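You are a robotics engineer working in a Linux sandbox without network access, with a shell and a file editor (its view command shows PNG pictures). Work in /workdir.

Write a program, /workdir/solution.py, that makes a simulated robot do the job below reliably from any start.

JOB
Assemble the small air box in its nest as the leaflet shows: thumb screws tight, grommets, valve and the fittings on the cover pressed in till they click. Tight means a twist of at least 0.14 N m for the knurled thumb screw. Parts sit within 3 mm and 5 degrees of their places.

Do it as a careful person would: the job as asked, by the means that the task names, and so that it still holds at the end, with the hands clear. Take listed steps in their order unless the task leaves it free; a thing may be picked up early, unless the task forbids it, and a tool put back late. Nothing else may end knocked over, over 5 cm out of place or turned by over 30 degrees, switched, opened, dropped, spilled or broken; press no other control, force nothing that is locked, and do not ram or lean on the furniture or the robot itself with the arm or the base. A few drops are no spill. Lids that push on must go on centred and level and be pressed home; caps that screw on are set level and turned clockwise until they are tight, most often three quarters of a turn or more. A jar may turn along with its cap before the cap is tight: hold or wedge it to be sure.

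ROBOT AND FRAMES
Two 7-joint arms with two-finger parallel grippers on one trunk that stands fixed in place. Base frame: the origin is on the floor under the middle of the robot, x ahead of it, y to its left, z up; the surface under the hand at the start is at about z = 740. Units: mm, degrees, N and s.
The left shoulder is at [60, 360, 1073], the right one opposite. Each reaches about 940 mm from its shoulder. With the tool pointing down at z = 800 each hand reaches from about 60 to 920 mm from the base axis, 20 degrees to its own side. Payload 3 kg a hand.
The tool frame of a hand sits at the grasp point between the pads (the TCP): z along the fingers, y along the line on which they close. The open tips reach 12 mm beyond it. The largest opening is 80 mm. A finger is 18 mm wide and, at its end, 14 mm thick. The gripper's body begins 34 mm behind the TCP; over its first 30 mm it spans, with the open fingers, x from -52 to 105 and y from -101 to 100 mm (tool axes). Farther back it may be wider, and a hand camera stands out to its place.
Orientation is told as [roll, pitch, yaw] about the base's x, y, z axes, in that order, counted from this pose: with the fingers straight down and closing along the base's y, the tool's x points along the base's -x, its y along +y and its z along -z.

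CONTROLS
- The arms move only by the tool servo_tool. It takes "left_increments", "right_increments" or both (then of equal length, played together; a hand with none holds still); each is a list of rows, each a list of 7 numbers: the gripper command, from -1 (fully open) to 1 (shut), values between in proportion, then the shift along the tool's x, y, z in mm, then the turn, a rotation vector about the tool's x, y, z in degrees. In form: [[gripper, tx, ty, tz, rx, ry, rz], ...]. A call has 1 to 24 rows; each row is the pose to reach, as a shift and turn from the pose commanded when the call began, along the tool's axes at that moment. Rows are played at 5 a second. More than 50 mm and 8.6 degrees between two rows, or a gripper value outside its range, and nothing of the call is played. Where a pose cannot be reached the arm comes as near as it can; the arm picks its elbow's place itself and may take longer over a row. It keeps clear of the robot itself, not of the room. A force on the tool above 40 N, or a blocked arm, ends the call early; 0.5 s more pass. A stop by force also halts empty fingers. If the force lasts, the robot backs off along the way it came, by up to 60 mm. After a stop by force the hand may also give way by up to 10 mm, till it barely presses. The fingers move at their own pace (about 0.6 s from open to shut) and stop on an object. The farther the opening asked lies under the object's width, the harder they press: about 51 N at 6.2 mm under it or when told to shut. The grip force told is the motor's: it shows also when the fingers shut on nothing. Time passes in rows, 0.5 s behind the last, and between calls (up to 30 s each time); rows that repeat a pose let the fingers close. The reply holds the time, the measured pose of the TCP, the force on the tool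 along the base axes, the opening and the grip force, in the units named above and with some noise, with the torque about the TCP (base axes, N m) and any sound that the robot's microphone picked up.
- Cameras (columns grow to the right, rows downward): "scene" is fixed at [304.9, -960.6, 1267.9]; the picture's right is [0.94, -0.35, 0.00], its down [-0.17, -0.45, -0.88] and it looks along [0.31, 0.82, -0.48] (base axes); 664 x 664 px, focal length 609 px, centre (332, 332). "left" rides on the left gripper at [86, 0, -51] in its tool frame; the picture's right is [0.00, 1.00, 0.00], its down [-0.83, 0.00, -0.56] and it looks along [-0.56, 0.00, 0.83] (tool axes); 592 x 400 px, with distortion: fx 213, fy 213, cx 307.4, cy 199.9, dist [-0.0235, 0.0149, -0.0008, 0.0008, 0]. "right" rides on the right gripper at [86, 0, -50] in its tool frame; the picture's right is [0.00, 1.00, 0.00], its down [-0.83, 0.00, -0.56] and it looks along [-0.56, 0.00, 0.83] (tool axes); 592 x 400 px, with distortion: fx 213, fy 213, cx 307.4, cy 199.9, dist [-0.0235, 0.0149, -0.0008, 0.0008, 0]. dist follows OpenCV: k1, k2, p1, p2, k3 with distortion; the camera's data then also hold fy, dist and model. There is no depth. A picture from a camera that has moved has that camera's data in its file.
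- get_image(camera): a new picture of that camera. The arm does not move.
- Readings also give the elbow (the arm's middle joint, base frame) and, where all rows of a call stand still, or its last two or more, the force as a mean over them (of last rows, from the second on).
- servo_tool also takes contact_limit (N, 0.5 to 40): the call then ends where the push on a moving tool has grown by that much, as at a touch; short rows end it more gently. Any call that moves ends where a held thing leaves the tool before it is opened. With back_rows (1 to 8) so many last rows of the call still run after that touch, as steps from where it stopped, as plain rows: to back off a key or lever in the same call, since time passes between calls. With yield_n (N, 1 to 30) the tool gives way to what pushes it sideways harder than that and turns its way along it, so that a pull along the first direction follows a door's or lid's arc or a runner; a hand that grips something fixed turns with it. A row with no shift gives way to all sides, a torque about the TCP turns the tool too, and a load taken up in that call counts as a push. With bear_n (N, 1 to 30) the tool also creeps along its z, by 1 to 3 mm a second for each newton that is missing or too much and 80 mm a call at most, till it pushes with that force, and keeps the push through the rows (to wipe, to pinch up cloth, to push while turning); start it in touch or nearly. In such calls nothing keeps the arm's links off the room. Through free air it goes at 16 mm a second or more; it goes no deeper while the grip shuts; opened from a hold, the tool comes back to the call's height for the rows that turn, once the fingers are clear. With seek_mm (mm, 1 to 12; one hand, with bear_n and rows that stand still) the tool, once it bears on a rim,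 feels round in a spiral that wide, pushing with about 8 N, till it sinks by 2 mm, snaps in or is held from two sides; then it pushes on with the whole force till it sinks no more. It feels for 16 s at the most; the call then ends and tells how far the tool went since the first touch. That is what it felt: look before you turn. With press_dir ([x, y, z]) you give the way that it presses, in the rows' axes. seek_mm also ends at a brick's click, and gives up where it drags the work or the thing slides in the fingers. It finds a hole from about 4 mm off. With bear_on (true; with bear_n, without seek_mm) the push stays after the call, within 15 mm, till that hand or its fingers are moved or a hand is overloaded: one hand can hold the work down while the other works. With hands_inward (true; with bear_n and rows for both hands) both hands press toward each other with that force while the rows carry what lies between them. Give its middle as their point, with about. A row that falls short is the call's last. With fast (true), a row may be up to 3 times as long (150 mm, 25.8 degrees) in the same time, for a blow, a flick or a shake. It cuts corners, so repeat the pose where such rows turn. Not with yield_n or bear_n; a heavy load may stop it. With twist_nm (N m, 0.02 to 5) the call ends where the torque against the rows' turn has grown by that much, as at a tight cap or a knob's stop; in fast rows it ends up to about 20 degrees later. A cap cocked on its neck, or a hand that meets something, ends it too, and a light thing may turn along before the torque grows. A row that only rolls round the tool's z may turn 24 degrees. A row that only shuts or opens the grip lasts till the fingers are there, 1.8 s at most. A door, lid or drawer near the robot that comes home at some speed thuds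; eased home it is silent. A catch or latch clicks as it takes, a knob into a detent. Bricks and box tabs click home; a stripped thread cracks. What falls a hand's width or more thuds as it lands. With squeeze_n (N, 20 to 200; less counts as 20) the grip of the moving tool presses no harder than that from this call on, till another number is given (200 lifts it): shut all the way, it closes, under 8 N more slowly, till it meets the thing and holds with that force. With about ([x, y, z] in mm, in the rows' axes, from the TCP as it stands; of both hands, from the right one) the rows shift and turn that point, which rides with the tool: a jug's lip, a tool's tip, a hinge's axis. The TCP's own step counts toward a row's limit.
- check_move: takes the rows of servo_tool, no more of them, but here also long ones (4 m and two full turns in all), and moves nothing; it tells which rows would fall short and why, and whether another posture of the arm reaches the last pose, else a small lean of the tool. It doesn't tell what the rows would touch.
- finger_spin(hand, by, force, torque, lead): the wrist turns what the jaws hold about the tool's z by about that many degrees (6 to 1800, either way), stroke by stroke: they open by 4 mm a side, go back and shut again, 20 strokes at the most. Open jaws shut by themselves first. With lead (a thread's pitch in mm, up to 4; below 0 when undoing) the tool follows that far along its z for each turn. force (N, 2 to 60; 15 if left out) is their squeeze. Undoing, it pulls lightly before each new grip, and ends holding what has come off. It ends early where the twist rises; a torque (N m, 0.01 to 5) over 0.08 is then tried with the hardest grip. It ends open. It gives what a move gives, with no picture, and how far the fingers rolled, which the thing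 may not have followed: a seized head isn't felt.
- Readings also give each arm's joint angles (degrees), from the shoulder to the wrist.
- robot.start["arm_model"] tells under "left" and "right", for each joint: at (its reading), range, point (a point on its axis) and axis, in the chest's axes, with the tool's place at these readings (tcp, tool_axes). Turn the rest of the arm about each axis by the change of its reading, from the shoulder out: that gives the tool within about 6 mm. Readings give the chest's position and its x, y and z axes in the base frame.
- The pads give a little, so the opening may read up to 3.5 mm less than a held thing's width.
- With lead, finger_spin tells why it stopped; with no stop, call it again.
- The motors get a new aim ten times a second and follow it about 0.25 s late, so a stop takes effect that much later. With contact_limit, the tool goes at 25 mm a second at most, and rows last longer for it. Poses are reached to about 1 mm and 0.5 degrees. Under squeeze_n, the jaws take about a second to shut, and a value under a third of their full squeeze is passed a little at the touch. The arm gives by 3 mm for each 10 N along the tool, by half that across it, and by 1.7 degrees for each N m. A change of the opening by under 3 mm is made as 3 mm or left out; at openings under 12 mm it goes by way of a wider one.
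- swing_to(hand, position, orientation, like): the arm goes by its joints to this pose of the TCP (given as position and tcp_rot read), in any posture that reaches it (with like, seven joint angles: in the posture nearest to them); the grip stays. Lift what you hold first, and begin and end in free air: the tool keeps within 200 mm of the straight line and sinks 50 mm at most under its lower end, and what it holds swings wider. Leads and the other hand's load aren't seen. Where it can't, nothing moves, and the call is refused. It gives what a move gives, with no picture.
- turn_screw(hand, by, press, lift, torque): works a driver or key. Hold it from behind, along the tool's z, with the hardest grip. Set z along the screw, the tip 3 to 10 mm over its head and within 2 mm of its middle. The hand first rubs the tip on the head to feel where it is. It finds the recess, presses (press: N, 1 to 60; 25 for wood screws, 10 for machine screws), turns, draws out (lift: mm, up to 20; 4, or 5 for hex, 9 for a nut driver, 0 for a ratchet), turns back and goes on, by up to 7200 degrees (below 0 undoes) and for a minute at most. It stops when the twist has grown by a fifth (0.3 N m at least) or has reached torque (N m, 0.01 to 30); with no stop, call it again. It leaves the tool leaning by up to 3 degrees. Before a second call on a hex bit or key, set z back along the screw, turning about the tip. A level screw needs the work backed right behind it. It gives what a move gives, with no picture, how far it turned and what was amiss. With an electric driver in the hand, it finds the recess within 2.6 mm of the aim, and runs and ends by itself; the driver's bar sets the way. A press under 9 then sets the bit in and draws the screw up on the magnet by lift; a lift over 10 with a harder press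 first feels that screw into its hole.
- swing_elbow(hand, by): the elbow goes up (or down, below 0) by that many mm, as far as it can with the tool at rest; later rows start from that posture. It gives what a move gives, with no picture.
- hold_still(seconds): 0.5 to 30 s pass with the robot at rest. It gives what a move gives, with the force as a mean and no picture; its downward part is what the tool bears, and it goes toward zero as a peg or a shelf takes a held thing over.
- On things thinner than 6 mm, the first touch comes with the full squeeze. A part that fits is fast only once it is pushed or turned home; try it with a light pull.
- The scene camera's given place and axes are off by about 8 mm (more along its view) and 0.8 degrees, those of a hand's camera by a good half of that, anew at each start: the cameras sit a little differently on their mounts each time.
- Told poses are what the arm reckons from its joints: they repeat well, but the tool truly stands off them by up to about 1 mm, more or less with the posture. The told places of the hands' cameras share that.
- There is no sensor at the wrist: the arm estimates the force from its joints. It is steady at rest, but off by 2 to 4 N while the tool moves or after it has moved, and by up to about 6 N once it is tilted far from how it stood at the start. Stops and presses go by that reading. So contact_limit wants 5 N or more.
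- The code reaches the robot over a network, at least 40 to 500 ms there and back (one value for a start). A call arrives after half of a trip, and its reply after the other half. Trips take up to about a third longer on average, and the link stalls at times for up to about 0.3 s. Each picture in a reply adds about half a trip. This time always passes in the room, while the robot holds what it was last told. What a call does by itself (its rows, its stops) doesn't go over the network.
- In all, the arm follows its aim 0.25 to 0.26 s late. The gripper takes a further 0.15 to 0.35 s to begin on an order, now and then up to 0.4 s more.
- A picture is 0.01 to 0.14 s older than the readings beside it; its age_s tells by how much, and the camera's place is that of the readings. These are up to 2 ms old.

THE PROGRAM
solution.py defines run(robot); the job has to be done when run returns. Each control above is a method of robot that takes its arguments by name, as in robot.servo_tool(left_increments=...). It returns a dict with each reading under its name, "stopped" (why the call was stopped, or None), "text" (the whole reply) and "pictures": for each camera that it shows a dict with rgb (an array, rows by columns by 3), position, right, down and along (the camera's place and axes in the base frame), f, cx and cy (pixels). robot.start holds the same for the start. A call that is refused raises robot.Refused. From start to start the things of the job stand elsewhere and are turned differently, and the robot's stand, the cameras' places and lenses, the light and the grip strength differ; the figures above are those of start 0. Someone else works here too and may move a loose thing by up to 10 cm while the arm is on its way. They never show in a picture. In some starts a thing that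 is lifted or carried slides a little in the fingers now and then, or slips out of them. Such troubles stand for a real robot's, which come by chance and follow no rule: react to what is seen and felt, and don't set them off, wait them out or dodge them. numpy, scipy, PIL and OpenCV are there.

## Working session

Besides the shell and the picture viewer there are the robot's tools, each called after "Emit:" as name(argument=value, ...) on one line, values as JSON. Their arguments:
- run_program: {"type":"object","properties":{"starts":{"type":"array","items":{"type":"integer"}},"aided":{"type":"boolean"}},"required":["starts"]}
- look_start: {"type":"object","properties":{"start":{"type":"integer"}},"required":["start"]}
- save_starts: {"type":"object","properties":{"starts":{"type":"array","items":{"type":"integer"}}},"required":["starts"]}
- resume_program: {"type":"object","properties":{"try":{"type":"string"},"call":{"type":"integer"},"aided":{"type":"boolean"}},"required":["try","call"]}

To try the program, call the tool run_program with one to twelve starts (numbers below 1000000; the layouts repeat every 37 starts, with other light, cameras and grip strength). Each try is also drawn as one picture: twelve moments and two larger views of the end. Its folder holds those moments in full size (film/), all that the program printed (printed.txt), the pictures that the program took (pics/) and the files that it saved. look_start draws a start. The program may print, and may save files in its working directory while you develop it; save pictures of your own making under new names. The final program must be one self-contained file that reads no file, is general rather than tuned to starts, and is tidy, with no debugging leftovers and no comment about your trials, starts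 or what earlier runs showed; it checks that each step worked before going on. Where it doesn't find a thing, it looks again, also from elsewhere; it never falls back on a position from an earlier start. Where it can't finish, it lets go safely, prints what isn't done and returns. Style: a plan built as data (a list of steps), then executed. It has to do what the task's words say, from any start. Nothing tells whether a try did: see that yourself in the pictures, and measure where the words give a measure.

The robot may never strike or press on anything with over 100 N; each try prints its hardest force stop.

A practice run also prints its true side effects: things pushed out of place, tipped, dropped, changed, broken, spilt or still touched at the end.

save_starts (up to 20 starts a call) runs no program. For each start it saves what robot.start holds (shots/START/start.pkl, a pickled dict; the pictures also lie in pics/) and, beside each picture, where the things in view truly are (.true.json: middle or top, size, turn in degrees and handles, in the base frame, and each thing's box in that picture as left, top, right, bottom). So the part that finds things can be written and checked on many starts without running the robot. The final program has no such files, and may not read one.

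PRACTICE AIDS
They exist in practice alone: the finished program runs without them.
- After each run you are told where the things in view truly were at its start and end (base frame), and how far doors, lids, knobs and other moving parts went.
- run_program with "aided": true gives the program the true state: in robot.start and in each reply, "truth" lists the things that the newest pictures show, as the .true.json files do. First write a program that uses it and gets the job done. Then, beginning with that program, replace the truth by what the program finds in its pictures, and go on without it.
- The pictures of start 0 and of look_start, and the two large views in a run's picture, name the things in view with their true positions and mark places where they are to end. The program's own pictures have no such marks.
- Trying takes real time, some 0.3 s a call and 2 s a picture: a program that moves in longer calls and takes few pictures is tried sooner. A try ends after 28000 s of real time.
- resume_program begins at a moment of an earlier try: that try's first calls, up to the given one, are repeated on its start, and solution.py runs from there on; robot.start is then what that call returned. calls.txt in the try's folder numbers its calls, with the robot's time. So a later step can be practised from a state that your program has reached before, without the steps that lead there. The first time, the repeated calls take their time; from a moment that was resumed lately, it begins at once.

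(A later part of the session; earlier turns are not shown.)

```bash
cd /workdir && cat src/60_plan* src/65_bench*
```

```text
# ------------------------------------------------------------ planning grasps

@dataclass(frozen=True)
class Grip:
    """Two faces of a part: their middle, the part's axis that joins them, their distance and half their length."""
    middle: tuple
    axis: str
    width: float
    half: float
    price: float = 0.0


@dataclass(frozen=True)
class Handling:
    """How a kind of part is gripped and set down."""
    grips: tuple
    symmetry: int = 24      # how many turns about its axis look alike
    rests: tuple = (0, 90)  # the tilts at which it may be set down on the table
    rights: float = 8       # how far off such a tilt it may be let go
    squeeze: float = 30
    soft: bool = False
    large: bool = False


def waist(z0, z1, width, price=0.0):
    return Grip((0, 0, (z0 + z1) / 2), "y", width, (z1 - z0) / 2, price)


def ends(height, half):
    return Grip((0, 0, height / 2), "z", height, half, 0.8)


HANDLING = {
    "grommet": Handling((waist(10.1, 18, 21.6), waist(0, 10, 13, 0.8), ends(18, 6)), rests=(0, 90, 180), rights=16, soft=True),
    "bush": Handling((waist(17.1, 25, 13.4), waist(2, 14, 7.2, 0.8), ends(25, 3.5)), rests=(80,), rights=16),
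    "valve": Handling((waist(8, 18, 15.5), waist(0, 8, 9.2, 0.8), ends(18, 4.5)), rests=(0, 90, 180), soft=True),
    "baffle": Handling((Grip((0, 0, 17.8), "x", 11.5, 4.2), *(Grip((0, s * 32, 16), "x", 2.5, 5, 1.5) for s in SIGNS)), 2, (0,), 0),
    "grid": Handling((waist(1, 9, 10.7), *(Grip((s * 42, 0, 5), "y", 10.7, 4, 1.5) for s in SIGNS)), 2, (0,), 0, 40, large=True),
    "filter": Handling((waist(23.5, 36, 10.5),), 2, (0,), 0, 40, large=True),
    "cover": Handling((Grip((*TUBE, 48), "x", 44, 9),), 1, (0,), 0, 50, large=True),
    "screw": Handling((waist(32.6, 43, 21.3), waist(16.5, 27, 11, 0.8), ends(43, 2.4)), rests=(75,), rights=16, squeeze=40),
    "bung": Handling((waist(11, 21, 15.7), waist(0, 7, 10.5, 0.8), ends(21, 5)), rests=(0, 98, 180)),
    "elbow": Handling((waist(13, 27, 15.7), Grip((9, 0, 21.9), "x", 33.7, 5), ends(30.5, 5)), 1, (90,), squeeze=40),
    "sensor": Handling((waist(11.1, 24.1, 18.1), Grip((7, 0, 18.8), "x", 40, 4.3), ends(24.1, 4.3)), 1, (90,), squeeze=40),
    "straightener": Handling((waist(14, 26, 11.9), waist(0, 13.5, 39.2, 0.8)), rests=(0,)),
    "cap": Handling((waist(12.8, 26.2, 41.3), waist(2, 12, 55.1, 1.5)), rests=(0,)),
}
OPENINGS = ((14, 0), (8, 0.4), (4.5, 1.5))      # how much wider than the part the jaws may open, and at what price

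@functools.cache
def grasps_of(kind):
    """The ways to grip a part: tool poses in its frame, widths, and prices for how poorly the pads lie on it."""
    handling, found = HANDLING[kind], []
    for grip in handling.grips:
        closing, boxes = {"x": turn(Z, 90), "y": np.eye(3), "z": turn(X, 90)}[grip.axis], finger_boxes(grip.width + 1)
        skin = SHAPES[kind].skin - grip.middle
        skin = skin[(abs(skin @ closing[:, 1]) > grip.width / 2) & (np.linalg.norm(skin, axis=1) < 65)]
        leans = np.arange(-180, 180, 15 if grip.price else 7.5)
        leans = leans[abs(leans) < (5 if grip.axis == "z" and handling.symmetry > 2 else 25 if handling.large else 181)]
        flips = (0, 180) if handling.symmetry == 1 or grip.axis == "z" else (0,)
        for flip, lean, x, z in itertools.product(flips, leans, (0, -2.5, 2.5, -5, 5), (5.5, 7.5, 9.5, 11.5)):
            R = closing @ turn(Z, flip) @ turn(Y, lean) @ DOWN
            line = np.linspace(-grip.half, grip.half, 21)[:, None] * (closing[:, 2] @ R) + (x, 0, z)
            on_pad = np.mean((abs(line[:, 0]) < 9) & (line[:, 2] < TIP))
            points = (skin @ R + (x, 0, z))[:, None]
            if on_pad * grip.half > 1.6 and not np.all((points > boxes[:, 0] - 0.3) & (points < boxes[:, 1] + 0.3), -1).any():
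                found.append((frame(grip.middle - R @ (x, 0, z), R), grip.width,
                              grip.price + 3 * (1 - on_pad) ** 2 + 0.2 * (x / 5) ** 2 + 0.02 * z))
    return tuple(map(np.array, zip(*found)))


@dataclass(eq=False)
class Site:
    """Where a part is, or is to go, and for each arm and grasp the price, pose and opening with which it is held there."""
    thing: Thing
    grasps: tuple
    prices: np.ndarray
    tools: np.ndarray
    openings: np.ndarray
    pinched: bool = False   # the hold is not on two faces, so the part may turn in it


def stance_prices(tools, room, sore):
    """For each arm, the price of tool poses: for leaning, for being near its limits, and for having failed before."""
    lean, roll = angle(tools[:, :3, 2], -Z), angle(tools[:, :3, 1], Z) - 90
    failed = sum(np.all(abs(tools - tool)[:, :3] < (0.3, 0.3, 0.3, 20), (1, 2)) for tool in sore)
    return np.where(room > 0, 0.6 * (lean / 45) ** 2 + (roll / 22) ** 2 + 3 * failed + 1.5 * (1 - room / 15).clip(0) ** 2, np.inf)


def site(thing, arms, relief, sore=(), choice=None, slack=0, price=0.0):
    """Works out a site for a choice of grasps, or for all. The hand may lean off a grasp by up to the slack."""
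    choice = choice or grasps_of(thing.kind)
    (grasps, widths, _), symmetry, pose = choice, HANDLING[thing.kind].symmetry, thing.pose
    if symmetry > 2:
        level = (Y if abs(tilt(pose) - 90) > 82 else np.cross(Z, pose[:3, 2])) @ pose[:3, :3]
        pose = pose @ flat(0, 0, 0, np.degrees(np.arctan2(-level[0], level[1])))
    held = (pose @ frame(R=turn(Z, np.arange(symmetry) * 360 / symmetry)))[:, None] @ grasps
    k, held, relief = np.nonzero(held[..., 2, 2] < 0)[1], held[held[..., 2, 2] < 0], relief.near(thing.middle, [thing])
    found = Site(thing, choice, np.full((len(arms), len(grasps)), np.inf), np.zeros((len(arms), len(grasps), 4, 4)),
                 np.zeros((len(arms), len(grasps))))
    for off in range(-slack, slack + 1, 8):
        tools = held @ twisted(np.eye(4), turn(Y, off), 8 * Z)
        i = np.flatnonzero((angle(tools[:, :3, 2], -Z) < 84) & (abs(angle(tools[:, :3, 1], Z) - 90) < 40))
        i = i[relief.spare(tools[i], BODY[::11], 0) > 0]
        room = np.array([arm.chain.solve(tools[i])[1] for arm in arms])
        i, room = i[room.max(0) > 0], room[:, room.max(0) > 0]
        tools, fingers, openings = tools[i], np.full(len(i), np.inf), np.zeros(len(i))
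        body = price + abs(off) / 11 + relief.crowding(tools, BODY, BODY_GRADES)
        for width, (wider, extra) in itertools.product(set(widths), OPENINGS):
            j, opening = np.flatnonzero((widths[k[i]] == width) & (body < np.inf) & (fingers > extra)), max(width + wider, 12)
            tried = extra + relief.crowding(tools[j], finger_points(opening), FINGER_GRADES)
            j, tried = j[tried < fingers[j]], tried[tried < fingers[j]]
            fingers[j], openings[j] = tried, opening
        for a, prices in enumerate(body + fingers + stance_prices(tools, room, sore)):
            j = np.argsort(prices)
            j = j[np.unique(k[i][j], return_index=True)[1]]
            j = j[prices[j] < found.prices[a, k[i][j]]]
            found.prices[a, k[i][j]], found.tools[a, k[i][j]], found.openings[a, k[i][j]] = prices[j], tools[j], openings[j]
    return found


def pad_contacts(points):
    """For sets of points in the tool frame: their least and greatest y between the pads, and a price for a poor hold."""
    x, y, z = np.moveaxis(points, -1, 0)
    inside, ends, centres, price = np.minimum(9 - abs(x), np.minimum(TIP - z, z + 6)), [], [], 0
    for sign in (-1, 1):
        outer, pad, core = (np.where(inside > margin, sign * y, -99) for margin in (-1.2, 0, 1.8))
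        weights = np.exp((pad - pad.max(1, keepdims=True)) / 0.6)
        ends.append(sign * pad.max(1))
        centres.append(np.c_[np.sum(weights * x, 1), np.sum(weights * z, 1)] / weights.sum(1, keepdims=True))
        slope, depth = (outer.max(1) - core.max(1)) / 3, np.max(inside * (weights > 0.25), 1)
        price += 4 * slope ** 2 + 0.1 * (6.5 - depth).clip(0) ** 2
    width = ends[1] - ends[0]
    askew = np.linalg.norm(centres[1] - centres[0], axis=1) / np.maximum(width, 1)
    return *ends, np.minimum(price + 5 * askew ** 2, 60) + 3 * (6.5 - width).clip(0, 9)


def pinch(thing, arms, bare, sore, random):
    """A site for a part in a tight spot, with one hold: the best that a random search over the hand's poses finds."""
    def crowding(relief, poses, points, grades):
        prices = relief.crowding(poses, points, grades)
        prices[prices == np.inf] = 14 - relief.spare(poses[prices == np.inf], points[::3], grades[-1][0]).clip(-30, 0) / 2
        return prices

    def jaws(relief, tools, openings, grades):
        return np.max([crowding(relief, shifted(T, openings[:, None] / 2 * T[:, :3, 1]), finger, grades)
                       for T in (tools, tools @ flat(0, 0, 0, 180))], 0)

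    def rate(genes):
        """A gene: yaw, lean and roll, a point near the fingertips, how far off centre the part is, and the play."""
        R = turn(Z, genes[:, 0]) @ turn(Y, genes[:, 1]) @ turn(X, genes[:, 2]) @ DOWN
        tcp = genes[:, 3:6] - 8 * R[:, :, 2]
        low, high, hold = pad_contacts((skin - tcp[:, None].astype("f4")) @ R.astype("f4"))
        tools = frame(tcp + ((low + high) / 2 + genes[:, 6])[:, None] * R[:, :, 1], R)
        widths, play = (high - low).clip(0), genes[:, 7].clip(3, 14)
        openings = (widths + play + 2 * abs(genes[:, 6])).clip(12, 80)
        prices = hold + 0.3 * abs(genes[:, 6]) + 1.5 * ((14 - play) / 9.5) ** 3 + crowding(relief, tools, BODY, BODY_GRADES) \
            + jaws(relief, tools, openings, FINGER_GRADES) + 0.5 * jaws(bare, tools, widths, FINGER_GRADES[2:])
        room = np.array([arm.chain.solve(tools)[1] for arm in arms])
        return prices + stance_prices(tools, room.clip(0.01), sore) + (room <= 0) * (14 - room / 5), tools, widths, openings

    skin, finger = thing.skin.astype("f4"), finger_points(0)[finger_points(0)[:, 1] >= 0]
    bare, relief = bare.near(thing.middle), bare.near(thing.middle, [thing])
    genes = np.c_[random.uniform((0, -45, -35), (360, 70, 35), (3000, 3)), random.choice(skin, 3000), np.tile((0, 6), (3000, 1))]
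    prices = np.concatenate([rate(batch)[0].min(0) for batch in np.split(genes, 6)])
    for count in np.geomspace(250, 8, 24).astype(int):      # each of the best goes on to the best of its offspring
        genes, prices = genes[np.argsort(prices)[:count]], np.sort(prices)[:count]
        scales = random.choice((0.25, 0.6, 1.5), (500 // count, count, 1)) * (8, 6, 5, 1.8, 1.8, 1.8, 0.5, 2)
        brood = genes + scales * random.normal(size=scales.shape)
        tried = np.vstack([prices, rate(brood.reshape(-1, 8))[0].min(0).reshape(-1, count)])
        genes, prices = np.vstack([genes[None], brood])[tried.argmin(0), np.arange(count)], tried.min(0)
    best = genes[[np.argmin(prices)]]
    prices, tools, widths, openings = rate(best)
    grasps = inverse(thing.pose) @ tools @ frame(-best[0, 6] * Y)
    return Site(thing, (grasps, widths, np.zeros(1)), np.where(prices < 14, prices, np.inf),
                np.array([tools] * len(arms)), np.array([openings] * len(arms)), True)


@dataclass(eq=False)
class Move:
    """A part carried from one site to another with one grasp."""
    start: Site
    end: Site

    def __post_init__(self):
        prices = self.start.prices + self.end.prices + self.start.grasps[2]
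        self.arm, k = np.unravel_index(np.argmin(prices), prices.shape)
        self.price, self.grasp, self.width = prices[self.arm, k], self.start.grasps[0][k], self.start.grasps[1][k]
        self.effort = self.start.prices[self.arm, k] + self.start.grasps[2][k]
        self.take, self.opening, self.give = self.start.tools[self.arm, k], self.start.openings[self.arm, k], self.end.tools[self.arm, k]


def free_spots(kind, arms, relief, box, count=3):
    """Places on the table with much room around them, in easy reach of both arms if there are such."""
    points = lattice(box, [TABLE], 20).reshape(-1, 3).astype(float)
    room = np.sum([relief.at(points, within) == TABLE for within in range(20, 141, 20)], 0) * 20.0
    reach = np.array([arm.chain.solve(frame(points + 20 * Z, DOWN))[1] for arm in arms]).clip(-20, 20)
    worth = np.where(room > SHAPES[kind].radius + 10, room + 2 * reach.sum(0), -np.inf)
    for _ in range(count):
        if worth.max() > -np.inf:
            yield points[np.argmax(worth)]
            worth[np.linalg.norm(points - points[np.argmax(worth)], axis=1) < 110] = -np.inf


def resting(kind, spot, as_it_is=None):
    """The poses in which a part may be set down on a spot, with prices. It may also be let go as it is turned, a little above."""
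    shape, handling = SHAPES[kind], HANDLING[kind]
    ways = [(turn(X, side * lean), 0) for lean in handling.rests for side in SIGNS[:1 + (handling.symmetry == 1 and lean > 0)]]
    for lying, drop in ways + [(as_it_is, drop) for drop in (1, 6, 12) if as_it_is is not None]:
        for yaw in [0] if handling.symmetry > 2 and abs(lying[2, 2]) > 0.9999 else range(0, 360, 30):
            R = turn(Z, yaw) @ lying
            pose = frame(spot - R @ shape.middle * (1, 1, 0) + Z * (drop - np.min(shape.skin @ R[2])), R)
            yield Thing(kind, shape, pose), 2 * bool(drop) + drop / 3


def cheapest_way(starts, ends, stops=(), toll=2.0):
    """The cheapest chain of moves from one of the starts to one of the ends, by way of stops at a toll each."""
    def price(way):
        return sum(move.price + toll for move in way)

    ways, found = {start: [] for start in starts}, []
    for _ in range(3):
        found += [way + [Move(here, end)] for here, way in ways.items() for end in ends]
        ways = {stop: min((way + [Move(here, stop)] for here, way in ways.items()), key=price) for stop in stops}
    return min((way for way in found if price(way) < np.inf), key=price, default=None)

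# ------------------------------------------------------------------ the bench

OPTICS = np.array([(0, 1, 0), (-0.83, 0, -0.56), (-0.56, 0, 0.83)])     # a hand camera's right, down and along
SIGHT = turn(Y, -20) @ Z        # the middle of what it sees beyond the fingers
HAND = np.vstack([BODY[::3], finger_points(80)[::9], finger_points(12)[::9]])
HEADROOM = 66                   # hands and loads travel this far over the table at least, clear of anything not yet seen
FIXED = ("housing", "trays", *SCENERY)


def viewpoint(eye, yaw, lean):
    R = turn(Z, yaw) @ turn(Y, lean) @ DOWN
    return frame(eye - R @ CAMERA, R)


def around(point, reach):
    """The part of the bench within reach of a point."""
    return (max(point[0] - reach, BENCH[0]), min(point[0] + reach, BENCH[1]),
            max(point[1] - reach, BENCH[2]), min(point[1] + reach, BENCH[3]))


class Bench:
    """What is known of the things on the bench, and the means to get about among them and to look at them."""

    def __init__(self, robot, wanted):
        self.arms, self.wanted = [Arm(robot, side) for side in ("left", "right")], wanted
        self.things, self.fitted, self.refuted, self.last_seen = [], [], [], {}

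    def the(self, kind):
        return next(t for t in self.things if t.kind == kind)

    def loose(self, kind=None):
        return [t for t in self.things if t.kind not in FIXED and t not in self.fitted and kind in (None, t.kind)]

    def missing(self, kind):
        return self.wanted[kind] - sum(t.kind == kind for t in self.things)

    def beside(self, thing):
        return [t for t in self.things if t is not thing and np.linalg.norm(t.middle - thing.middle) < t.shape.radius + thing.shape.radius + 50]

    def relief(self, *without):
        return Relief(t for t in self.things if t not in without)

    def nearer_arm(self, point):
        return self.arms[int(point[1] < self.the("housing").pose[1, 3])]

    @staticmethod
    def clear(poses, points, relief):
        lowest = np.min(poses[:, 2, :3] @ points.T, 1) + poses[:, 2, 3]
        return (relief.spare(poses, points, 24) > 12) & (lowest > TABLE + HEADROOM)

    def go(self, arm, goal, opening=None):
        """Up, across at the lowest safe height, and down."""
        points, relief = np.vstack([HAND, arm.held.skin[::5]]) if arm.held else HAND, self.relief()
        detour = frame((450, (arm.pose[1, 3] + goal[1, 3]) / 2, 0), DOWN)
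        for via, height in itertools.product(([], [detour]), np.arange(TABLE + HEADROOM, 1100, 15)):
            corners = [raised(T, max(height - T[2, 3], 0)) for T in (arm.pose, *via, goal)]
            across = corners[:1] + [T for pair in itertools.pairwise(corners) for T in arm.chain.sweep(*pair)]
            if self.clear(np.array(across), points, relief).all() and arm.chain.solve(np.array(across))[1][1:].min() > -1:
                if corners[0][2, 3] > arm.pose[2, 3]:
                    arm.move(corners[0])
                arm.follow(across[1:] + (corners[-1:] + between(corners[-1], goal, 30) if height > goal[2, 3] else []), opening)
                return
        raise Setback(f"no way for the {arm.side} hand")

    def park(self, arm):
        if gap(arm.pose, arm.home)[0] > 20:
            self.go(arm, arm.home, 80)

    def travel(self, arm, goal, opening=None):
        """One arm works at a time: the other makes way first."""
        self.park(self.arms[arm is self.arms[0]])
        self.go(arm, goal, opening)

    def look_round(self, arm, points, distances, count, relief):
        """So many pictures that show the points well and from different sides."""
        cells = np.unique(np.round((points - points.mean(0))[:, :2] / (0.45 * distances[0])), axis=0, return_inverse=True)[1].ravel()
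        aims = np.array([points[cells == k].mean(0) for k in range(cells.max() + 1)])
        R = (turn(Z, np.arange(0, 360, 30))[:, None] @ turn(Y, np.array([-25, -8, 10])) @ DOWN).reshape(-1, 3, 3)
        tools = np.concatenate([frame(aims[:, None] - R @ (CAMERA + d * SIGHT), R).reshape(-1, 4, 4) for d in distances])
        tools = tools[(arm.chain.solve(tools)[1] > 8) & self.clear(tools, HAND, self.relief())]
        postures, points = arm.chain.solve(np.concatenate([tools, [arm.pose]]))[0], points.astype("f4")
        rays = points - (tools[:, None, :3, :3] @ CAMERA + tools[:, None, :3, 3]).astype("f4")
        right, down, along = np.moveaxis(rays @ (tools[:, :3, :3] @ OPTICS.T).astype("f4"), -1, 0)
        shown = (abs(right) < 1.05 * along) & (down > -0.8 * along) & (down < 0.22 * along)
        for share in (0.03, 0.06, 0.1, 0.15, 0.21, 0.28, 0.4):
            shown &= relief.at(points - share * rays) < points[:, 2] - share * rays[..., 2]
        worth, rays = shown * np.minimum(distances[0] / np.linalg.norm(rays, axis=-1), 1) ** 2, unit(rays)
        gains, chosen = worth / (1 + abs(postures[:-1] - postures[-1]).max(1, keepdims=True) / 500).astype("f4"), []
        while len(chosen) < count and gains.any():
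            chosen.append(np.argmax(gains.sum(1)))
            gains *= 1 - worth[chosen[-1]] * (0.3 + 0.7 * np.sum(rays * rays[chosen[-1]], -1).clip(0) ** 6)
            gains[chosen[-1]] = 0
        views, here = [], -1
        while chosen:
            here = min(chosen, key=lambda c: max(gap(arm.pose, tools[c])[0] / 5, *abs(postures[c] - postures[here])))
            chosen.remove(here)
            self.travel(arm, tools[here], 80)
            views.append(arm.look())
        return views

    def look_over(self, box, distance, count, arms):
        """Pictures of a region, each arm taking the part on its side."""
        relief, points = self.relief(), lattice(box, [8], distance / 6).reshape(-1, 3).astype(float)
        points = points[Relief(t for t in self.things if t.kind in SCENERY).at(points, 10) == TABLE]
        points[:, 2] += relief.at(points)
        shares = [points[[len(arms) == 1 or self.nearer_arm(p) is arm for p in points]] for arm in arms]
        return [view for arm, share in zip(arms, shares) if len(share)
                for view in self.look_round(arm, share, (distance, 1.3 * distance), round(count * len(share) / len(points)), relief)]

    def survey(self):
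        """Finds the nest, corrects the cameras on it, and finds the parts."""
        views = []
        for arm, ys in ((self.arms[1], (-140, 30)), (self.arms[0], (300, 120)), (self.arms[1], (-330, -60))):
            for x, y in ((470, ys[0]), (600, ys[0]), (600, ys[1]), (470, ys[1])):
                self.travel(arm, viewpoint((x, y, TABLE + 220), 0, 15), 80)
                views.append(arm.look())
            station = find_station(views)
            if station[0].score > 0.2:
                break
        else:
            raise Setback("the housing is not to be seen")
        self.things = station + [Thing("room", SHAPES["room"], station[0].pose)] \
            + [Thing("leaflet", SHAPES["leaflet"], station[0].pose @ flat(x, 230, 0)) for x in (-28, 28)]
        x, y = station[0].pose[:2, 3]
        box = (x - 290, x + 380, y - 590, y + 500)
        views += self.look_over(box, 225, 40, self.arms[::-1])
        calibrate(station, [v for v in views if np.linalg.norm(station[1].skin[::9] - v.eye, axis=1).min() < 270
                            or np.linalg.norm(station[0].middle - v.eye) < 270])
        self.the("room").pose, leaflet = station[0].pose, find_leaflet(views, station[0].pose)
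        if leaflet.score > LIKELY:      # or else all the space in which it may stand is kept clear of
            self.things[3:] = [leaflet]
        self.take_stock(views, box)

    def take_stock(self, views, box):
        """Looks in pictures of a region for the parts that are missing."""
        for kind in (k for k in LARGE if k in self.wanted and self.missing(k)):
            thing = find_large(kind, views, self.things)
            if thing and thing.score > LIKELY:
                self.things.append(thing)
        self.things += find_small({k: self.missing(k) for k in self.wanted if k in SMALL}, views, self.things, box, self.refuted)

    def measured(self, thing, views):
        """A loose thing as new pictures show it."""
        others = self.beside(thing)
        views = nearest_views(thing, views, 4, others)
        if thing.kind in LARGE:
            return fit(thing, views, others, (9, 6, 4, 3, 2, 1.5))
        relief = self.relief(thing)
        again = judged(fit(thing, views, others), views, others, relief)
        return max(at_rest(again, views, others, relief), best_near(thing.kind, thing.skin.mean(0), views, others, relief),
                   key=lambda t: t.score)

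    def forget(self, thing):
        self.things.remove(thing)
        self.last_seen[thing.kind] = thing.middle

    def examine(self, arm, thing):
        """Has a close look at a loose thing, and at what stands beside it."""
        distances = (150, 190, 240) if thing.shape.radius > 50 else (125, 155, 195, 250)
        views = self.look_round(arm, thing.skin[::len(thing.skin) // 30], distances, 3, self.relief(thing))
        for other in set(self.beside(thing)) & set(self.loose()):
            other.pose = self.sighted(other, views).pose
        seen = self.measured(thing, views)
        if seen.score < LIKELY:
            self.forget(thing)
            self.refuted.append(thing)
            raise Setback(f"the {thing.kind} is not where it was thought to be")
        thing.pose, thing.score = seen.pose, seen.score

    def sighted(self, thing, views):
        """A thing whose pose is known well, as the hand sees it from where it is now."""
        seen = fit(thing, views, self.beside(thing), (4, 3, 2, 1.5), NEARLY, thing)
        return seen if seen.score > LIKELY and gap(seen.pose, thing.pose)[0] < 4 else thing

    def search(self, kind):
        """Looks for a part, first where one was last seen and then all over the bench, patch by patch."""
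        origin = self.the("housing").middle
        last = self.last_seen.get(kind, origin)
        patches = sorted((origin + (x, y, 0) for x in (-180, 40, 260) for y in range(-520, 521, 260)), key=lambda p: np.linalg.norm(p - last))
        for middle in [last] * (kind in self.last_seen) + patches:
            box = around(middle, 150)
            views = self.look_over(box, 175, 8, [self.nearer_arm(middle)])
            for thing in (t for t in self.loose() if np.all(abs(t.middle - middle)[:2] < 140)):
                if self.measured(thing, views).score < LIKELY:
                    self.forget(thing)
            self.take_stock(views, box)
            if self.loose(kind):
                return
        self.refuted.clear()
        raise Setback(f"no {kind} is to be seen")
```

```bash
cd /workdir && cat src/70_job* src/80_run* exp/debug.py
```

```text
# -------------------------------------------------------------------- the job

@dataclass(frozen=True, eq=False)
class Seat:
    """Where a part goes, in the frame of its base. Heights count from there."""
    kind: str
    base: str
    pose: np.ndarray
    entry: float            # the height at which the part meets the rim of its place
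    let_go: float           # the height at which the jaws may open
    push: float = 0         # the force with which it is pushed home
    clicks: bool = False


class Job(Bench):
    """Picks parts up and fits them."""

    def __init__(self, robot, wanted):
        super().__init__(robot, wanted)
        self.sore, self.filled, self.random = [], {}, np.random.default_rng(0)

    def seated(self, seat, above=0.0):
        return Thing(seat.kind, SHAPES[seat.kind], raised(self.the(seat.base).pose @ seat.pose, above))

    def stops(self, kind, arms, choice=None, as_it_is=None):
        """Sites on the bare table where a part can be set down."""
        (x, y), relief = self.the("housing").pose[:2, 3], self.relief()
        return [site(thing, arms, relief, self.sore, choice, HANDLING[kind].rights, price)
                for spot in free_spots(kind, self.arms, relief, (x - 240, x + 100, y - 450, y + 450), 2)
                for thing, price in resting(kind, spot, as_it_is)]

    def way(self, thing, seat):
        """The moves that take a part to its seat. Without a seat, or from a tight spot, the one that takes it into the open."""
        relief = self.relief()
        start = [site(thing, self.arms, relief, self.sore)]
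        ends = [site(self.seated(seat, seat.let_go), self.arms, relief, self.sore)] if seat else self.stops(thing.kind, self.arms)
        way = cheapest_way(start, ends)
        if seat and not (way and way[0].price < 5):
            way = cheapest_way(start, ends, self.stops(thing.kind, self.arms))
        effort = way[0].effort if way else np.inf
        if effort > 5.5 and not HANDLING[thing.kind].large:
            tight = pinch(thing, self.arms, self.relief(thing), self.sore, self.random)
            if tight.prices.min() + 2.5 < effort:
                return cheapest_way([tight], self.stops(thing.kind, self.arms, tight.grasps, thing.pose[:3, :3])) or way
        return way

    def choose(self, seat):
        """The part that is easiest to take to a seat, and an arm for it."""
        if not self.loose(seat.kind):
            self.search(seat.kind)
        relief = self.relief()
        end = site(self.seated(seat, seat.let_go), self.arms, relief)
        moves = [Move(site(thing, self.arms, relief, self.sore), end) for thing in self.loose(seat.kind)]
        move = min(moves, key=lambda m: min(m.price, m.start.prices.min() + 6, 99) - 3 * m.start.thing.score)
        return move.start.thing, self.arms[move.arm] if move.price < np.inf else self.nearer_arm(move.start.thing.middle)

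    def take(self, move):
        """Grips a part and lifts it."""
        arm, thing, handling = self.arms[move.arm], move.start.thing, HANDLING[move.start.thing.kind]
        self.travel(arm, raised(move.take, 35), move.opening)
        seen = fit(thing, [arm.look()], self.beside(thing), (5, 3, 2, 1.5), SLIDING, thing)
        if seen.score < 0.15:
            raise Setback(f"the {thing.kind} has moved")
        tool = shifted(move.take, 0.75 * (seen.middle - thing.middle))
        self.sore.append(tool)
        arm.settle(raised(tool, 28))
        if arm.feel(tool) > 2:
            raise Setback(f"the hand met something on its way to the {thing.kind}")
        arm.jaws(move.width - 3.5 if handling.soft else 0, squeeze_n=handling.squeeze)
        as_planned = (-6 if handling.soft else -4.5) < arm.opening - move.width < 2.5
        if not (as_planned or move.start.pinched and arm.opening > 3):
            arm.jaws(move.opening)
            raise Setback(f"the jaws did not close on the {thing.kind} as planned")
        self.things.remove(thing)
        arm.held = thing.at(shifted(inverse(move.grasp), (tool - arm.pose)[2, 3] * arm.pose[2, :3]))
        arm.width = move.width if as_planned else arm.opening + 1
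        arm.move(raised(arm.pose, 35), speed=70)
        self.check_load(arm, arm.look())
        self.sore.pop()
        return arm

    def check_load(self, arm, view):
        """Measures how the held part lies between the jaws."""
        held, view = arm.held, view.from_tool()
        slides = [held.pose] + [shifted(held.pose, d * way) for d in (-3, 3, 7) for way in (Z, -arm.pose[2, :3])] \
            + [twisted(held.pose, turn(Y, a), 7 * Z) for a in (-14, 14)]
        fits = [fit(held.at(T), [view], (), (4, 3, 2, 1.5), IN_JAWS, held.at(T)) for T in slides]
        best = max(fits, key=lambda t: t.score * (1.2 if t is fits[0] else 1))
        if best.score > 0.2:
            arm.held = best
        elif arm.grip_force < 3 or arm.opening < arm.width - 5:
            raise Setback(f"the {held.kind} is not in the hand")

    def grasp(self, arm):
        """The grasp that a hand has, as the only choice."""
        return inverse(arm.held.pose)[None], np.array([arm.width]), np.zeros(1)

    def release(self, arm, opening):
        thing, arm.held = arm.held.at(arm.pose @ arm.held.pose), None
        self.things.append(thing)
        arm.jaws(opening)
        arm.move(raised(arm.pose, 25), speed=70)
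        return thing

    def set_down(self, arm, end=None):
        """Sets the held part on the table: at a planned site if that will do, else at the easiest."""
        kind, choice = arm.held.kind, self.grasp(arm)
        sites = [site(end.thing, [arm], self.relief(), self.sore, choice, HANDLING[kind].rights)] if end else []
        if not sites or sites[0].prices.min() > 8:
            sites += self.stops(kind, [arm], choice, (arm.pose @ arm.held.pose)[:3, :3])
        best = min(sites, key=lambda s: s.prices.min(), default=None)
        if not best or best.prices.min() == np.inf:
            raise Setback(f"there is no place for the {kind}")
        self.travel(arm, raised(best.tools[0, 0], 14))
        arm.feel(raised(best.tools[0, 0], -2))
        return self.release(arm, best.openings[0, 0])

    def insert(self, arm, seat, base=None):
        """Puts the held part into its place and lets it go. The base is looked at from there, unless it is given."""
        known, hover, hidden = self.the(seat.base), seat.entry + 14, bool(base)
        target = site(self.seated(seat, seat.let_go), [arm], self.relief(), self.sore, choice=self.grasp(arm))
        if target.prices.min() == np.inf:
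            raise Setback(f"the {seat.kind} can't be fitted with this grasp")
        base, home = base or known, inverse(known.pose) @ raised(target.tools[0, 0], -seat.let_go) @ arm.held.pose

        def tool(above):
            return raised(base.pose @ home @ inverse(arm.held.pose), above)

        def high():
            return arm.pose[2, 3] - tool(0)[2, 3]

        self.travel(arm, tool(hover))
        for _ in range(3):
            for _ in range(3):
                view = arm.look()
                self.check_load(arm, view)
                base = base if hidden else self.sighted(known, [view])
                miss = gap(arm.pose, tool(hover))
                arm.settle(tool(hover))
                if miss[0] < 1.5 and miss[1] < 2:
                    break
            arm.feel(tool(seat.let_go - 1.5))
            caught = False
            if high() > seat.let_go + 1.5:
                arm.bear(20 if seat.clicks else 10, 3, seek_mm=3)
                caught = seat.clicks and "sank" in arm.trouble and high() < seat.entry + 1
            if caught or high() < seat.let_go + 2.5:
                return self.release(arm, target.openings[0, 0])
            arm.move(tool(hover), speed=70)
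        self.sore.append(tool(seat.let_go))
        raise Setback(f"the {seat.kind} does not go in")

    def upright(self, arm, point, opening, *without):
        """The best pose with the tool straight down at a point."""
        tools, relief = frame(point, turn(Z, np.arange(0, 360, 15)) @ DOWN), self.relief(*without)
        postures, room = arm.chain.solve(np.concatenate([tools, [arm.pose]]))
        prices = relief.crowding(tools, BODY, BODY_GRADES) + relief.crowding(tools, finger_points(opening), FINGER_GRADES) \
            + abs(postures[:-1] - postures[-1]).max(1) / 300 + 5 * (1 - room[:-1] / 40).clip(0) ** 2
        return tools[np.argmin(prices)]

    def press(self, arm, thing, seat, clicks):
        """Pushes a part home with the shut fingertips, harder and harder till it has clicked."""
        top = place(self.seated(seat).pose, (0, 0, thing.shape.skin[:, 2].max()))
        tool = self.upright(arm, top + TIP * Z, 0, thing)
        self.travel(arm, raised(tool, seat.entry + 5), 0)
        arm.feel(raised(tool, -4))
        if arm.pose[2, 3] - tool[2, 3] > -3:
            arm.bear(seat.push, 8)
        for pace in (1, 2.5, 4.5) if seat.clicks else ():
            if arm.clicks == clicks or arm.pose[2, 3] - tool[2, 3] > 3:
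                arm.bear(15)
                arm.play([raised(arm.pose, -depth) for depth in np.arange(pace, 16, pace)])
                arm.bear(8)
        high = arm.pose[2, 3] - tool[2, 3]
        arm.move(raised(tool, 25), speed=70)
        if abs(high) > (3.5 if arm.clicks > clicks else 2.4):
            raise Setback(f"the {seat.kind} does not sit as deep as it should")

    def check_seat(self, arm, thing, seat):
        """Looks whether a part lies as it should on its base."""
        views = self.look_round(arm, thing.skin[::len(thing.skin) // 30], (140, 180, 230), 3, self.relief(thing))
        base, seen = self.the(seat.base), fit(thing, views, self.beside(thing))
        thing.pose, symmetry = base.pose @ inverse(self.sighted(base, views).pose) @ seen.pose, HANDLING[seat.kind].symmetry
        misses = [gap(thing.pose, self.seated(seat).pose @ flat(0, 0, 0, k * 360 / symmetry)) for k in range(symmetry)]
        distance, turned = min(misses, key=lambda miss: miss[1])
        if seen.score < 0.2 or distance > 2 or turned > (1.5 if thing.shape.radius > 50 else 3):
            raise Setback(f"the {seat.kind} lies {distance:.1f} mm and {turned:.1f} degrees off its place")

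    def clear_off(self, thing):
        """Sets aside what lies on a large part."""
        outline = cv2.convexHull(thing.skin[:, :2].astype("f4"))
        for rider in (t for t in self.loose() if t.kind in SMALL):
            if max(cv2.pointPolygonTest(outline, tuple(p[:2]), True) for p in rider.skin[::5]) > 1:
                self.examine(self.nearer_arm(rider.middle), rider)
                self.carry(rider, None)

    def make_room(self, thing):
        """Sets aside the nearest loose thing that may be in the way of the hand."""
        def distance(other):
            return np.linalg.norm(other.skin - thing.middle, axis=1).min()

        for other in sorted((t for t in self.loose() if t is not thing and distance(t) < 110), key=distance):
            if self.way(other, None):
                self.examine(self.nearer_arm(other.middle), other)
                self.carry(other, None)
                return

    def carry(self, thing, seat):
        """Takes a part to its seat, by way of the table if one grasp won't do. Gives the arm and the part."""
        for _ in range(6):
            way = self.way(thing, seat)
            if not way:
                if seat:
                    self.make_room(thing)
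                raise Setback(f"there was no way to grip the {thing.kind}")
            arm = self.arms[way[0].arm]
            if seat and len(way) == 1 and not way[0].start.pinched:
                base = None
                if seat.kind in LARGE:      # it will hide its base, so that is looked at first
                    self.travel(arm, raised(way[0].give, 60), 80)
                    base = self.sighted(self.the(seat.base), [arm.look()])
                return arm, self.insert(self.take(way[0]), seat, base)
            thing = self.set_down(self.take(way[0]), way[0].end)
            self.examine(self.arms[way[len(way) > 1].arm], thing)
            if not seat:
                return arm, thing
        raise Setback(f"the {thing.kind} does not come to lie as needed")

    def fit_part(self, seat):
        thing, arm = self.choose(seat)
        self.examine(arm, thing)
        if thing.kind in LARGE:
            self.clear_off(thing)
        clicks = {arm: arm.clicks for arm in self.arms}
        arm, thing = self.carry(thing, seat)
        if seat.push:
            self.press(arm, thing, seat, clicks[arm])
            thing.pose = raised(thing.pose, self.seated(seat).pose[2, 3] - thing.pose[2, 3])
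        if HANDLING[seat.kind].symmetry <= 2:
            self.check_seat(arm, thing, seat)
        self.fitted.append(thing)
        self.filled[seat] = thing, arm

    def over_screw(self, seat):
        """Brings the open jaws round the head of a screw."""
        (screw, arm), cover = self.filled[seat], self.the("cover")
        head = inverse(cover.pose) @ self.upright(arm, place(screw.pose, (0, 0, 43.5)), 32, screw)
        self.travel(arm, raised(cover.pose @ head, 30), 32)
        head = self.sighted(cover, [arm.look()]).pose @ head
        arm.settle(raised(head, 18))
        if arm.feel(head) > 3:
            raise Setback("the hand met something on its way to a screw")
        return arm

    def run_down(self, seat):
        """Spins a screw in till it bears on the cover."""
        arm, screw = self.over_screw(seat), self.filled[seat][0]
        for _ in range(4):
            arm.read(arm.robot.finger_spin(hand=arm.side, by=1800, force=15, torque=0.18, lead=0.8))
            if "twist" in arm.trouble:
                break
        else:
            raise Setback("a screw does not draw tight")
        arm.jaws(32)
        screw.pose = self.seated(seat, -5.5).pose

    def tighten(self, seat):
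        """Gives a screw a last turn with the hardest grip."""
        arm = self.over_screw(seat)
        for _ in range(6):
            start = arm.pose
            arm.jaws(0, squeeze_n=200)
            arm.play([start @ flat(0, 0, 0, a) for a in range(3, 46, 3)], twist_nm=0.3)
            tight = bool(arm.trouble)
            if tight:
                arm.play([arm.pose @ flat(0, 0, 0, a) for a in (3, 6, 9, 9)])
            twist = -np.mean([arm.jaws(0) or arm.torque[2] for _ in range(4)])
            arm.jaws(32)
            twist += np.mean([arm.jaws(32) or arm.torque[2] for _ in range(4)])
            print("   twist", round(twist, 3), tight)
            arm.move(start)
            if tight:
                return
        raise Setback("a screw does not get tight")

    def recover(self):
        """After a setback: hands up, and what they hold back on the table."""
        for arm in self.arms:
            if arm.held:
                try:
                    arm.play(between(arm.pose, raised(arm.pose, 20), 14))
                    self.check_load(arm, arm.look())
                    self.set_down(arm)
                except Setback:
                    if arm.held:
                        self.last_seen[arm.held.kind], arm.held = place(arm.pose, arm.held.middle), None
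                        self.refuted.clear()
            if arm.pose[2, 3] < TABLE + 160:
                arm.play(between(arm.pose, raised(arm.pose, 30), 14))

# ------------------------------------------------------------------- the plan

GROMMETS = [Seat("grommet", "housing", flat(*ear, 17), 7.8, 3, 30, True) for ear in EARS]
BUSHES = [Seat("bush", "housing", flat(*ear, 18.5), 16.9, 7, 12) for ear in EARS]
SCREWS = [Seat("screw", "cover", flat(*LUGS[k], -0.6), 10.6, 1) for k in (0, 3, 1, 2)]

PLAN = [
    *((Job.fit_part, seat) for seat in GROMMETS + BUSHES),
    (Job.fit_part, Seat("baffle", "housing", flat(-18, 0, 11), 22.3, 1)),
    (Job.fit_part, Seat("valve", "housing", flat(*VALVE_BOSS, 12), 7.3, 1, 30, True)),
    (Job.fit_part, Seat("grid", "housing", flat(0, 0, 33.7), 28.3, 1)),
    (Job.fit_part, Seat("filter", "housing", flat(0, 0, 44), 18, 1)),
    (Job.fit_part, Seat("cover", "housing", flat(0, 0, 63.1), 4.5, 0.5)),
    *((action, seat) for seat in SCREWS for action in (Job.fit_part, Job.run_down)),
    *((Job.tighten, seat) for seat in SCREWS),
    (Job.fit_part, Seat("bung", "cover", flat(*BUNG_BOSS, 24), 7.5, 2, 30, True)),
    (Job.fit_part, Seat("elbow", "cover", flat(*ELBOW_BOSS, 24, 180), 7.5, 2, 30, True)),
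    (Job.fit_part, Seat("sensor", "cover", flat(*SENSOR_BOSS, 25.1, -90), 6.6, 2, 30, True)),
    (Job.fit_part, Seat("straightener", "cover", flat(*TUBE, 43.9), 13.7, 2, 8)),
    (Job.fit_part, Seat("cap", "cover", flat(*TUBE, 48.1), 9.5, 2, 30, True)),
]
ATTEMPTS = 8


def attempt(job, action, *arguments):
    """Carries out a step, anew after each setback. False if it can't be done."""
    for _ in range(ATTEMPTS):
        try:
            action(job, *arguments)
            return True
        except (Setback, job.arms[0].robot.Refused) as setback:
            print(f"{action.__name__}: {setback}")
            job.recover()
    return False


def run(robot):
    job = Job(robot, Counter(seat.kind for action, seat in PLAN if action is Job.fit_part))
    to_do = list(PLAN)
    if attempt(job, Job.survey):
        while to_do and attempt(job, *to_do[0]):
            to_do.pop(0)
    for arm in job.arms:
        attempt(job, Job.park, arm)
    print("Not done: " + ", ".join(f"{action.__name__} ({seat.kind})" for action, seat in to_do) if to_do else "The air box is assembled.")

# ======================= development only =======================
import pickle,time,os,resource,sys
np.set_printoptions(precision=1,suppress=True,linewidth=200)
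LOG=open('log.txt','w'); ST=dict(call=0,job=None,views=[],step=-1)
def log(*a):
    j=ST['job']; t=max(x.reply['t'] for x in j.arms) if j else 0
    print(f'[{ST["call"]} {t:.0f}s]',*a,file=LOG,flush=True)
class Counting:
    def __init__(s,r): s.r=r; s.start=r.start; s.Refused=r.Refused
    def __getattr__(s,n):
        def f(**k):
            ST['call']+=1; r=getattr(s.r,n)(**k)
            if r.get('heard'): log('     heard',r['heard'])
            if r.get('stopped') and 'changed by as much' not in r['stopped']: log('     stopped:',r['stopped'][:200])
            for key in r:
                if 'out of reach' in key: log('     ',key,r[key])
            return r
        return f
def loc(p): return place(inverse(ST['job'].the('housing').pose),p)
def dT(T):
    R=T[:3,:3]; l=angle(R[:,2],-Z); return f"{'u' if R[2,0]>0 else 'd'}{l:.0f}"+(f"r{abs(angle(R[:,1],Z)-90):.0f}" if abs(R[2,1])>.1 else '')+f"y{heading(T@frame(R=DOWN)):.0f}"
def dt(t): return f'{t.kind}{t.middle} t{tilt(t.pose):.0f} s{t.score:.2f}'
def wrap(cls,name,before=None,after=None):
    f=getattr(cls,name)
    @functools.wraps(f)
    def g(*a,**k):
        c=before(*a,**k) if before else None
        r=f(*a,**k)
        if after: after(c,r,*a,**k)
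        return r
    setattr(cls,name,g)
def _look(c,v,arm):
    j=ST['job']; v.call=ST['call']
    ST['views'].append(dict(call=ST['call'],side=arm.side,tool=arm.told,opening=arm.opening,mount=(arm.rig.mount,arm.rig.offset),who=sys._getframe(2).f_code.co_name,
        things=[(t.kind,t.pose.astype('f4')) for t in j.things],held=arm.held and (arm.held.kind,arm.held.pose)))
    with open('looks.pkl','ab') as f: pickle.dump(ST['views'].pop(),f)
wrap(Arm,'look',after=_look)
wrap(Arm,'feel',after=lambda c,r,arm,T:log(f'    feel {r:.1f} z{arm.pose[2,3]:.1f} xy{(arm.pose-T)[:2,3]}','touch' if arm.trouble else ''))
wrap(Arm,'bear',lambda arm,*a,**k:arm.pose,lambda c,r,arm,*a,**k:log(f'    bear{a}{k or ""} d{(arm.pose-c)[:3,3]} z{arm.pose[2,3]:.1f} F{arm.force}'))
wrap(Arm,'read',after=lambda c,r,arm,rep:(setattr(arm,'force',np.array(rep[arm.side+'_force'])),'fingers rolled' in rep and log('    spin',rep['fingers rolled'],f'z{arm.pose[2,3]:.1f}')))
wrap(Bench,'take_stock',lambda j,*a:list(j.things),lambda c,r,j,v,box:log(f'  stock({len(v)} views):',*[dt(t) for t in j.things if t not in c],'| missing',[k for k in j.wanted if j.missing(k)]))
wrap(Bench,'search',lambda j,k:log('  search',k,j.last_seen.get(k)))
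wrap(Bench,'measured',after=lambda c,r,j,t,v:log('  measured',dt(r),'local',loc(r.middle),'moved %.1f %.0f'%(np.linalg.norm(r.middle-t.middle),angle(r.pose[:3,2],t.pose[:3,2])),f'(was s{t.score:.2f})'))
wrap(Bench,'sighted',after=lambda c,r,j,t,v:t.kind in('housing','cover') and log(f'    sighted {t.kind} {(r.pose-t.pose)[:3,3]} {heading(r.pose)-heading(t.pose):.1f} s{r.score:.2f} n{len(v)}' if r is not t else f'    sighted {t.kind} FAILED'))
wrap(Job,'way',after=lambda c,r,j,t,s:log('  way',r and ' > '.join(f'{"LR"[m.arm]}{"*"*m.start.pinched} w{m.width:.0f}/{m.opening:.0f} {dT(m.take)}-{dT(m.give)} t{tilt(m.end.thing.pose):.0f} ({m.effort:.1f}/{m.price:.1f})' for m in r)))
wrap(Job,'check_load',lambda j,arm,v:arm.held,lambda c,r,j,arm,v:log(f'    load {arm.held.middle-c.middle} {rotvec(arm.held.pose[:3,:3]@c.pose[:3,:3].T)}',f's{arm.held.score:.2f}' if arm.held is not c else 'NOFIT',f'w{arm.opening} gf{arm.grip_force}'))
wrap(Job,'press',lambda j,arm,t,s,c:log('  press, top at %.1f'%(j.seated(s).pose[2,3]+t.shape.skin[:,2].max()+TIP)))
wrap(Job,'insert',lambda j,arm,s,b=None:log('  insert'))
wrap(Job,'set_down',lambda j,*a:log('  set_down'))
wrap(Job,'release',after=lambda c,r,j,*a:log('  released at',loc(r.pose[:3,3]),'tilt %.1f'%tilt(r.pose)))
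wrap(Job,'check_seat',after=lambda c,r,j,arm,t,s:log('  seat ok',(inverse(j.seated(s).pose)@t.pose)[:3,3],'tilt %.1f yaw %.1f'%(tilt(t.pose),heading(inverse(j.seated(s).pose)@t.pose))))
_print=print
def print(*a,**k):
    if 'file' not in k: log('!!',*a)
    _print(*a,**k)
def state(j):
    seats=[s for _,s in PLAN]; ix=j.things.index
    return dict(things=[(t.kind,t.pose,t.score) for t in j.things],fitted=[ix(t) for t in j.fitted],filled=[(seats.index(s),ix(t),j.arms.index(a)) for s,(t,a) in j.filled.items()],mounts=[(a.rig.mount,a.rig.offset) for a in j.arms],sore=j.sore,last=j.last_seen,call=ST['call'],start=ST['start'])
def restore(j,d):
    j.things=[Thing(k,SHAPES[k],T,s) for k,T,s in d['things']]; j.fitted=[j.things[i] for i in d['fitted']]; j.filled={PLAN[s][1]:(j.things[t],j.arms[a]) for s,t,a in d['filled']}; j.last_seen=d['last']
    for a,m in zip(j.arms,d['mounts']): a.rig.mount,a.rig.offset=m
def run(robot):
    d=RESUME and pickle.load(open(f'/workdir/runs/{RESUME[0]}/state{RESUME[1]}.pkl','rb'))
    if d: robot.start={**d['start'],**robot.start}; ST['call']=d['call']
    ST['start']={k:v for k,v in robot.start.items() if k not in('pictures','truth')}
    if d and 'left_position' not in robot.start: print('no pose')
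    job=Job(Counting(robot),Counter(seat.kind for action,seat in PLAN if action is Job.fit_part)); ST['job']=job
    if d: restore(job,d)
    ok=d or attempt(job,Job.survey); log('leaflet',[(loc(t.pose[:3,3]),round(t.score,2)) for t in job.things if t.kind=='leaflet']); log('mounts',*[(a.rig.mount[:3,3],rotvec(a.rig.mount[:3,:3]),a.rig.offset) for a in job.arms])
    for n,(action,seat) in enumerate(PLAN):
        if not ok or n>=STOP: break
        if d and n<RESUME[1]: continue
        job.arms[0].play([job.arms[0].pose]); pickle.dump(state(job),open(f'state{n}.pkl','wb')); log(f'STEP {n} {action.__name__} {seat.kind} cpu {time.process_time():.0f}')
        ok=attempt(job,action,seat)
    for arm in job.arms: attempt(job,Job.park,arm)
    print('DONE' if ok else f'FAILED at {n-1}',f't={job.arms[1].reply["t"]:.0f} cpu={time.process_time():.0f} mem={resource.getrusage(0).ru_maxrss/1e3:.0f}')
```

```bash
cd /workdir && wc -l tools/*.py | tail -40; cat tools/looks.py tools/pin.py tools/plan.py tools/all.sh; ls runs | tail -30; df -h /workdir | tail -1
```

```text
   16 tools/cal.py
   11 tools/cart.py
    8 tools/case.py
   21 tools/crops.py
   92 tools/dev.py
   19 tools/geo.py
   15 tools/large.py
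   17 tools/leaf.py
   31 tools/looks.py
   36 tools/m1.py
   70 tools/m2.py
   18 tools/m3.py
   19 tools/mont.py
   10 tools/orth.py
   10 tools/ov.py
   14 tools/pin.py
   21 tools/pinv.py
   16 tools/plan.py
    8 tools/show.py
   36 tools/siftcal.py
   23 tools/small.py
   14 tools/truth.py
   12 tools/why.py
  537 total
from dev import *
import json
def looks(run):
    d=sorted(glob.glob(f'/workdir/runs/{run}*'))[0]; out=[]
    with open(d+'/looks.pkl','rb') as f:
        while True:
            try: x=pickle.load(f)
            except EOFError: break
            x['dir']=d; out.append(x)
    P=sorted((p for p in glob.glob(d+'/pics/*.png') if re.search(r'/\d+_(left|right).png',p) and '/000_' not in p),key=lambda p:int(p.split('/')[-1].split('_')[0]))
    for x,p in zip(out,P[max(len(P)-len(out),0):] if len(P)>len(out)+1 else P): x['png']=p
    return out
def view_of(x,mount=None):
    p=x['png']; j=json.load(open(p[:-4]+'.json')); j['rgb']=cv2.imread(p)[...,::-1].copy()
    v=View(j,rig_of(x['mount']) if mount is None else mount,x['tool'],x['opening']); v.call=x['call']; v.who=x['who']; v.side=x['side']
    if 'told' in x: v.told=x['told']
    return v
def things_of(x): return [Thing(k,SHAPES[k],T.astype(float),1) for k,T in x['things']]
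def held_of(x): return x['held'] and Thing(x['held'][0],SHAPES[x['held'][0]],shifted(x['tool'],rig_of(x['mount']).offset)@x['held'][1])
def dT(T):
    R=T[:3,:3]; l=angle(R[:,2],-Z); return f"{'u' if R[2,0]>0 else 'd'}{l:.0f}"+(f"r{abs(angle(R[:,1],Z)-90):.0f}" if abs(R[2,1])>.1 else '')+f"y{heading(T@frame(R=DOWN)):.0f}"
def dway(r): return r and ' > '.join(f'{"LR"[m.arm]}{"*"*m.start.pinched} w{m.width:.0f}/{m.opening:.0f} {dT(m.take)}-{dT(m.give)} t{tilt(m.end.thing.pose):.0f} ({m.effort:.1f}/{m.price:.1f})' for m in r)
def fake_job(start,things):
    j=Job(SimpleNamespace(start=start),Counter(seat.kind for action, seat in PLAN if action is Job.fit_part)); j.things=things; return j
def job_at(run,call):
    x=[x for x in looks(run) if x['call']<=call][-1]; return fake_job(pickle.load(open(sorted(glob.glob(x['dir']+'/state*.pkl'))[0],'rb'))['start'],things_of(x))
def dsite(s):
    p=(s.prices+s.grasps[2]).min(0); out={}
    for k in np.argsort(p):
        if p[k]<np.inf: G=s.grasps[0][k]; out.setdefault((round(s.grasps[1][k]),round(np.degrees(np.arctan2(G[2,0],-G[2,2])))),round(p[k],1))
    return ' '.join(f'w{w}a{a}:{v}' for (w,a),v in sorted(out.items()))
import sys; sys.path.insert(0,'/workdir/tools')
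from looks import *
def world(s):
    W=[Thing(k,SHAPES[k],T,1) for k,T in pickle.load(open(f'/workdir/v/large{s}.pkl','rb'))[1]]; W+=[Thing('room',SHAPES['room'],W[0].pose),Thing('leaflet',SHAPES['leaflet'],pickle.load(open(f'/workdir/v/leaf{s}.pkl','rb')))]; W+=[Thing(k,SHAPES[k],T,sc) for k,T,sc in pickle.load(open(f'/workdir/v/small{s}.pkl','rb'))]
    return fake_job(pickle.load(open(survey_path(s)[:-9]+'start.pkl','rb')),W)
if __name__=='__main__':
  for a in sys.argv[1:]:
    s,x,y=map(int,a.split(',')); j=world(s); p=place(j.things[0].pose,(x,y,10)); t=min(j.loose(),key=lambda t:np.linalg.norm(t.middle-p)); out=[]
    st=site(t,j.arms,j.relief()); t0=time.process_time()
    for seed in range(2):
        r=pinch(t,j.arms,j.relief(t),[],np.random.default_rng(seed)); T=r.tools[0,0]
        h=pad_contacts(place(inverse(T),t.skin)[None])[2][0]
        out.append(f'{r.prices.min():.1f} (hold {h:.1f}) {dT(T)} w{r.grasps[1][0]:.0f}/{r.openings[0,0]:.0f}')
    print(a,t.kind,'t%.0f'%tilt(t.pose),'std %.1f'%(st.prices+st.grasps[2]).min(),out,'%.1fs'%((time.process_time()-t0)/2),flush=True)
from pin import *
for s in map(int,sys.argv[1:]):
    j=world(s); t0=time.process_time(); out=[]; H=j.things[0].pose
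    j.search=lambda k:1/0
    for action,seat in PLAN:
        if action is not Job.fit_part: continue
        if not j.loose(seat.kind): out.append('none '+seat.kind); continue
        t,arm=j.choose(seat); tag=f'{seat.kind[:4]} {place(inverse(H),t.middle).round()} t{tilt(t.pose):.0f}: '; show=False
        for n in range(3):
            way=j.way(t,seat); tag+=str(dway(way))+' ;; '
            show|=not way or len(way)>2 or max(m.price for m in way)>6 or way[0].start.pinched
            if not way or not way[0].start.pinched: break
            t.pose=way[0].end.thing.pose
        if show: out.append(tag)
        t.pose=j.seated(seat).pose; j.fitted.append(t)
    print(s,'%.0fs'%(time.process_time()-t0),' | '.join(out),flush=True)
export OMP_NUM_THREADS=1 OPENBLAS_NUM_THREADS=1; cd /workdir; (python3 $1 $(seq 0 2 36) > /tmp/o1 2>&1 &  python3 $1 $(seq 1 2 36) >/tmp/o2 2>&1; wait); cat /tmp/o1 /tmp/o2 | sort -n -s | tr -s ' '
021_start32
021_start33
021_start34
021_start35
021_start36
022_start0
023_start0
024_start1
024_start2
025_start0
025_start1
025_start5
026_start0
026_start1
026_start16
026_start3
026_start31
026_start5
026_start7
026_start9
027_start0
027_start1
027_start16
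027_start3
027_start31
027_start5
027_start7
027_start9
028_start0
029_start0
/dev/vda        252G  4.4G   77G   6% /
```

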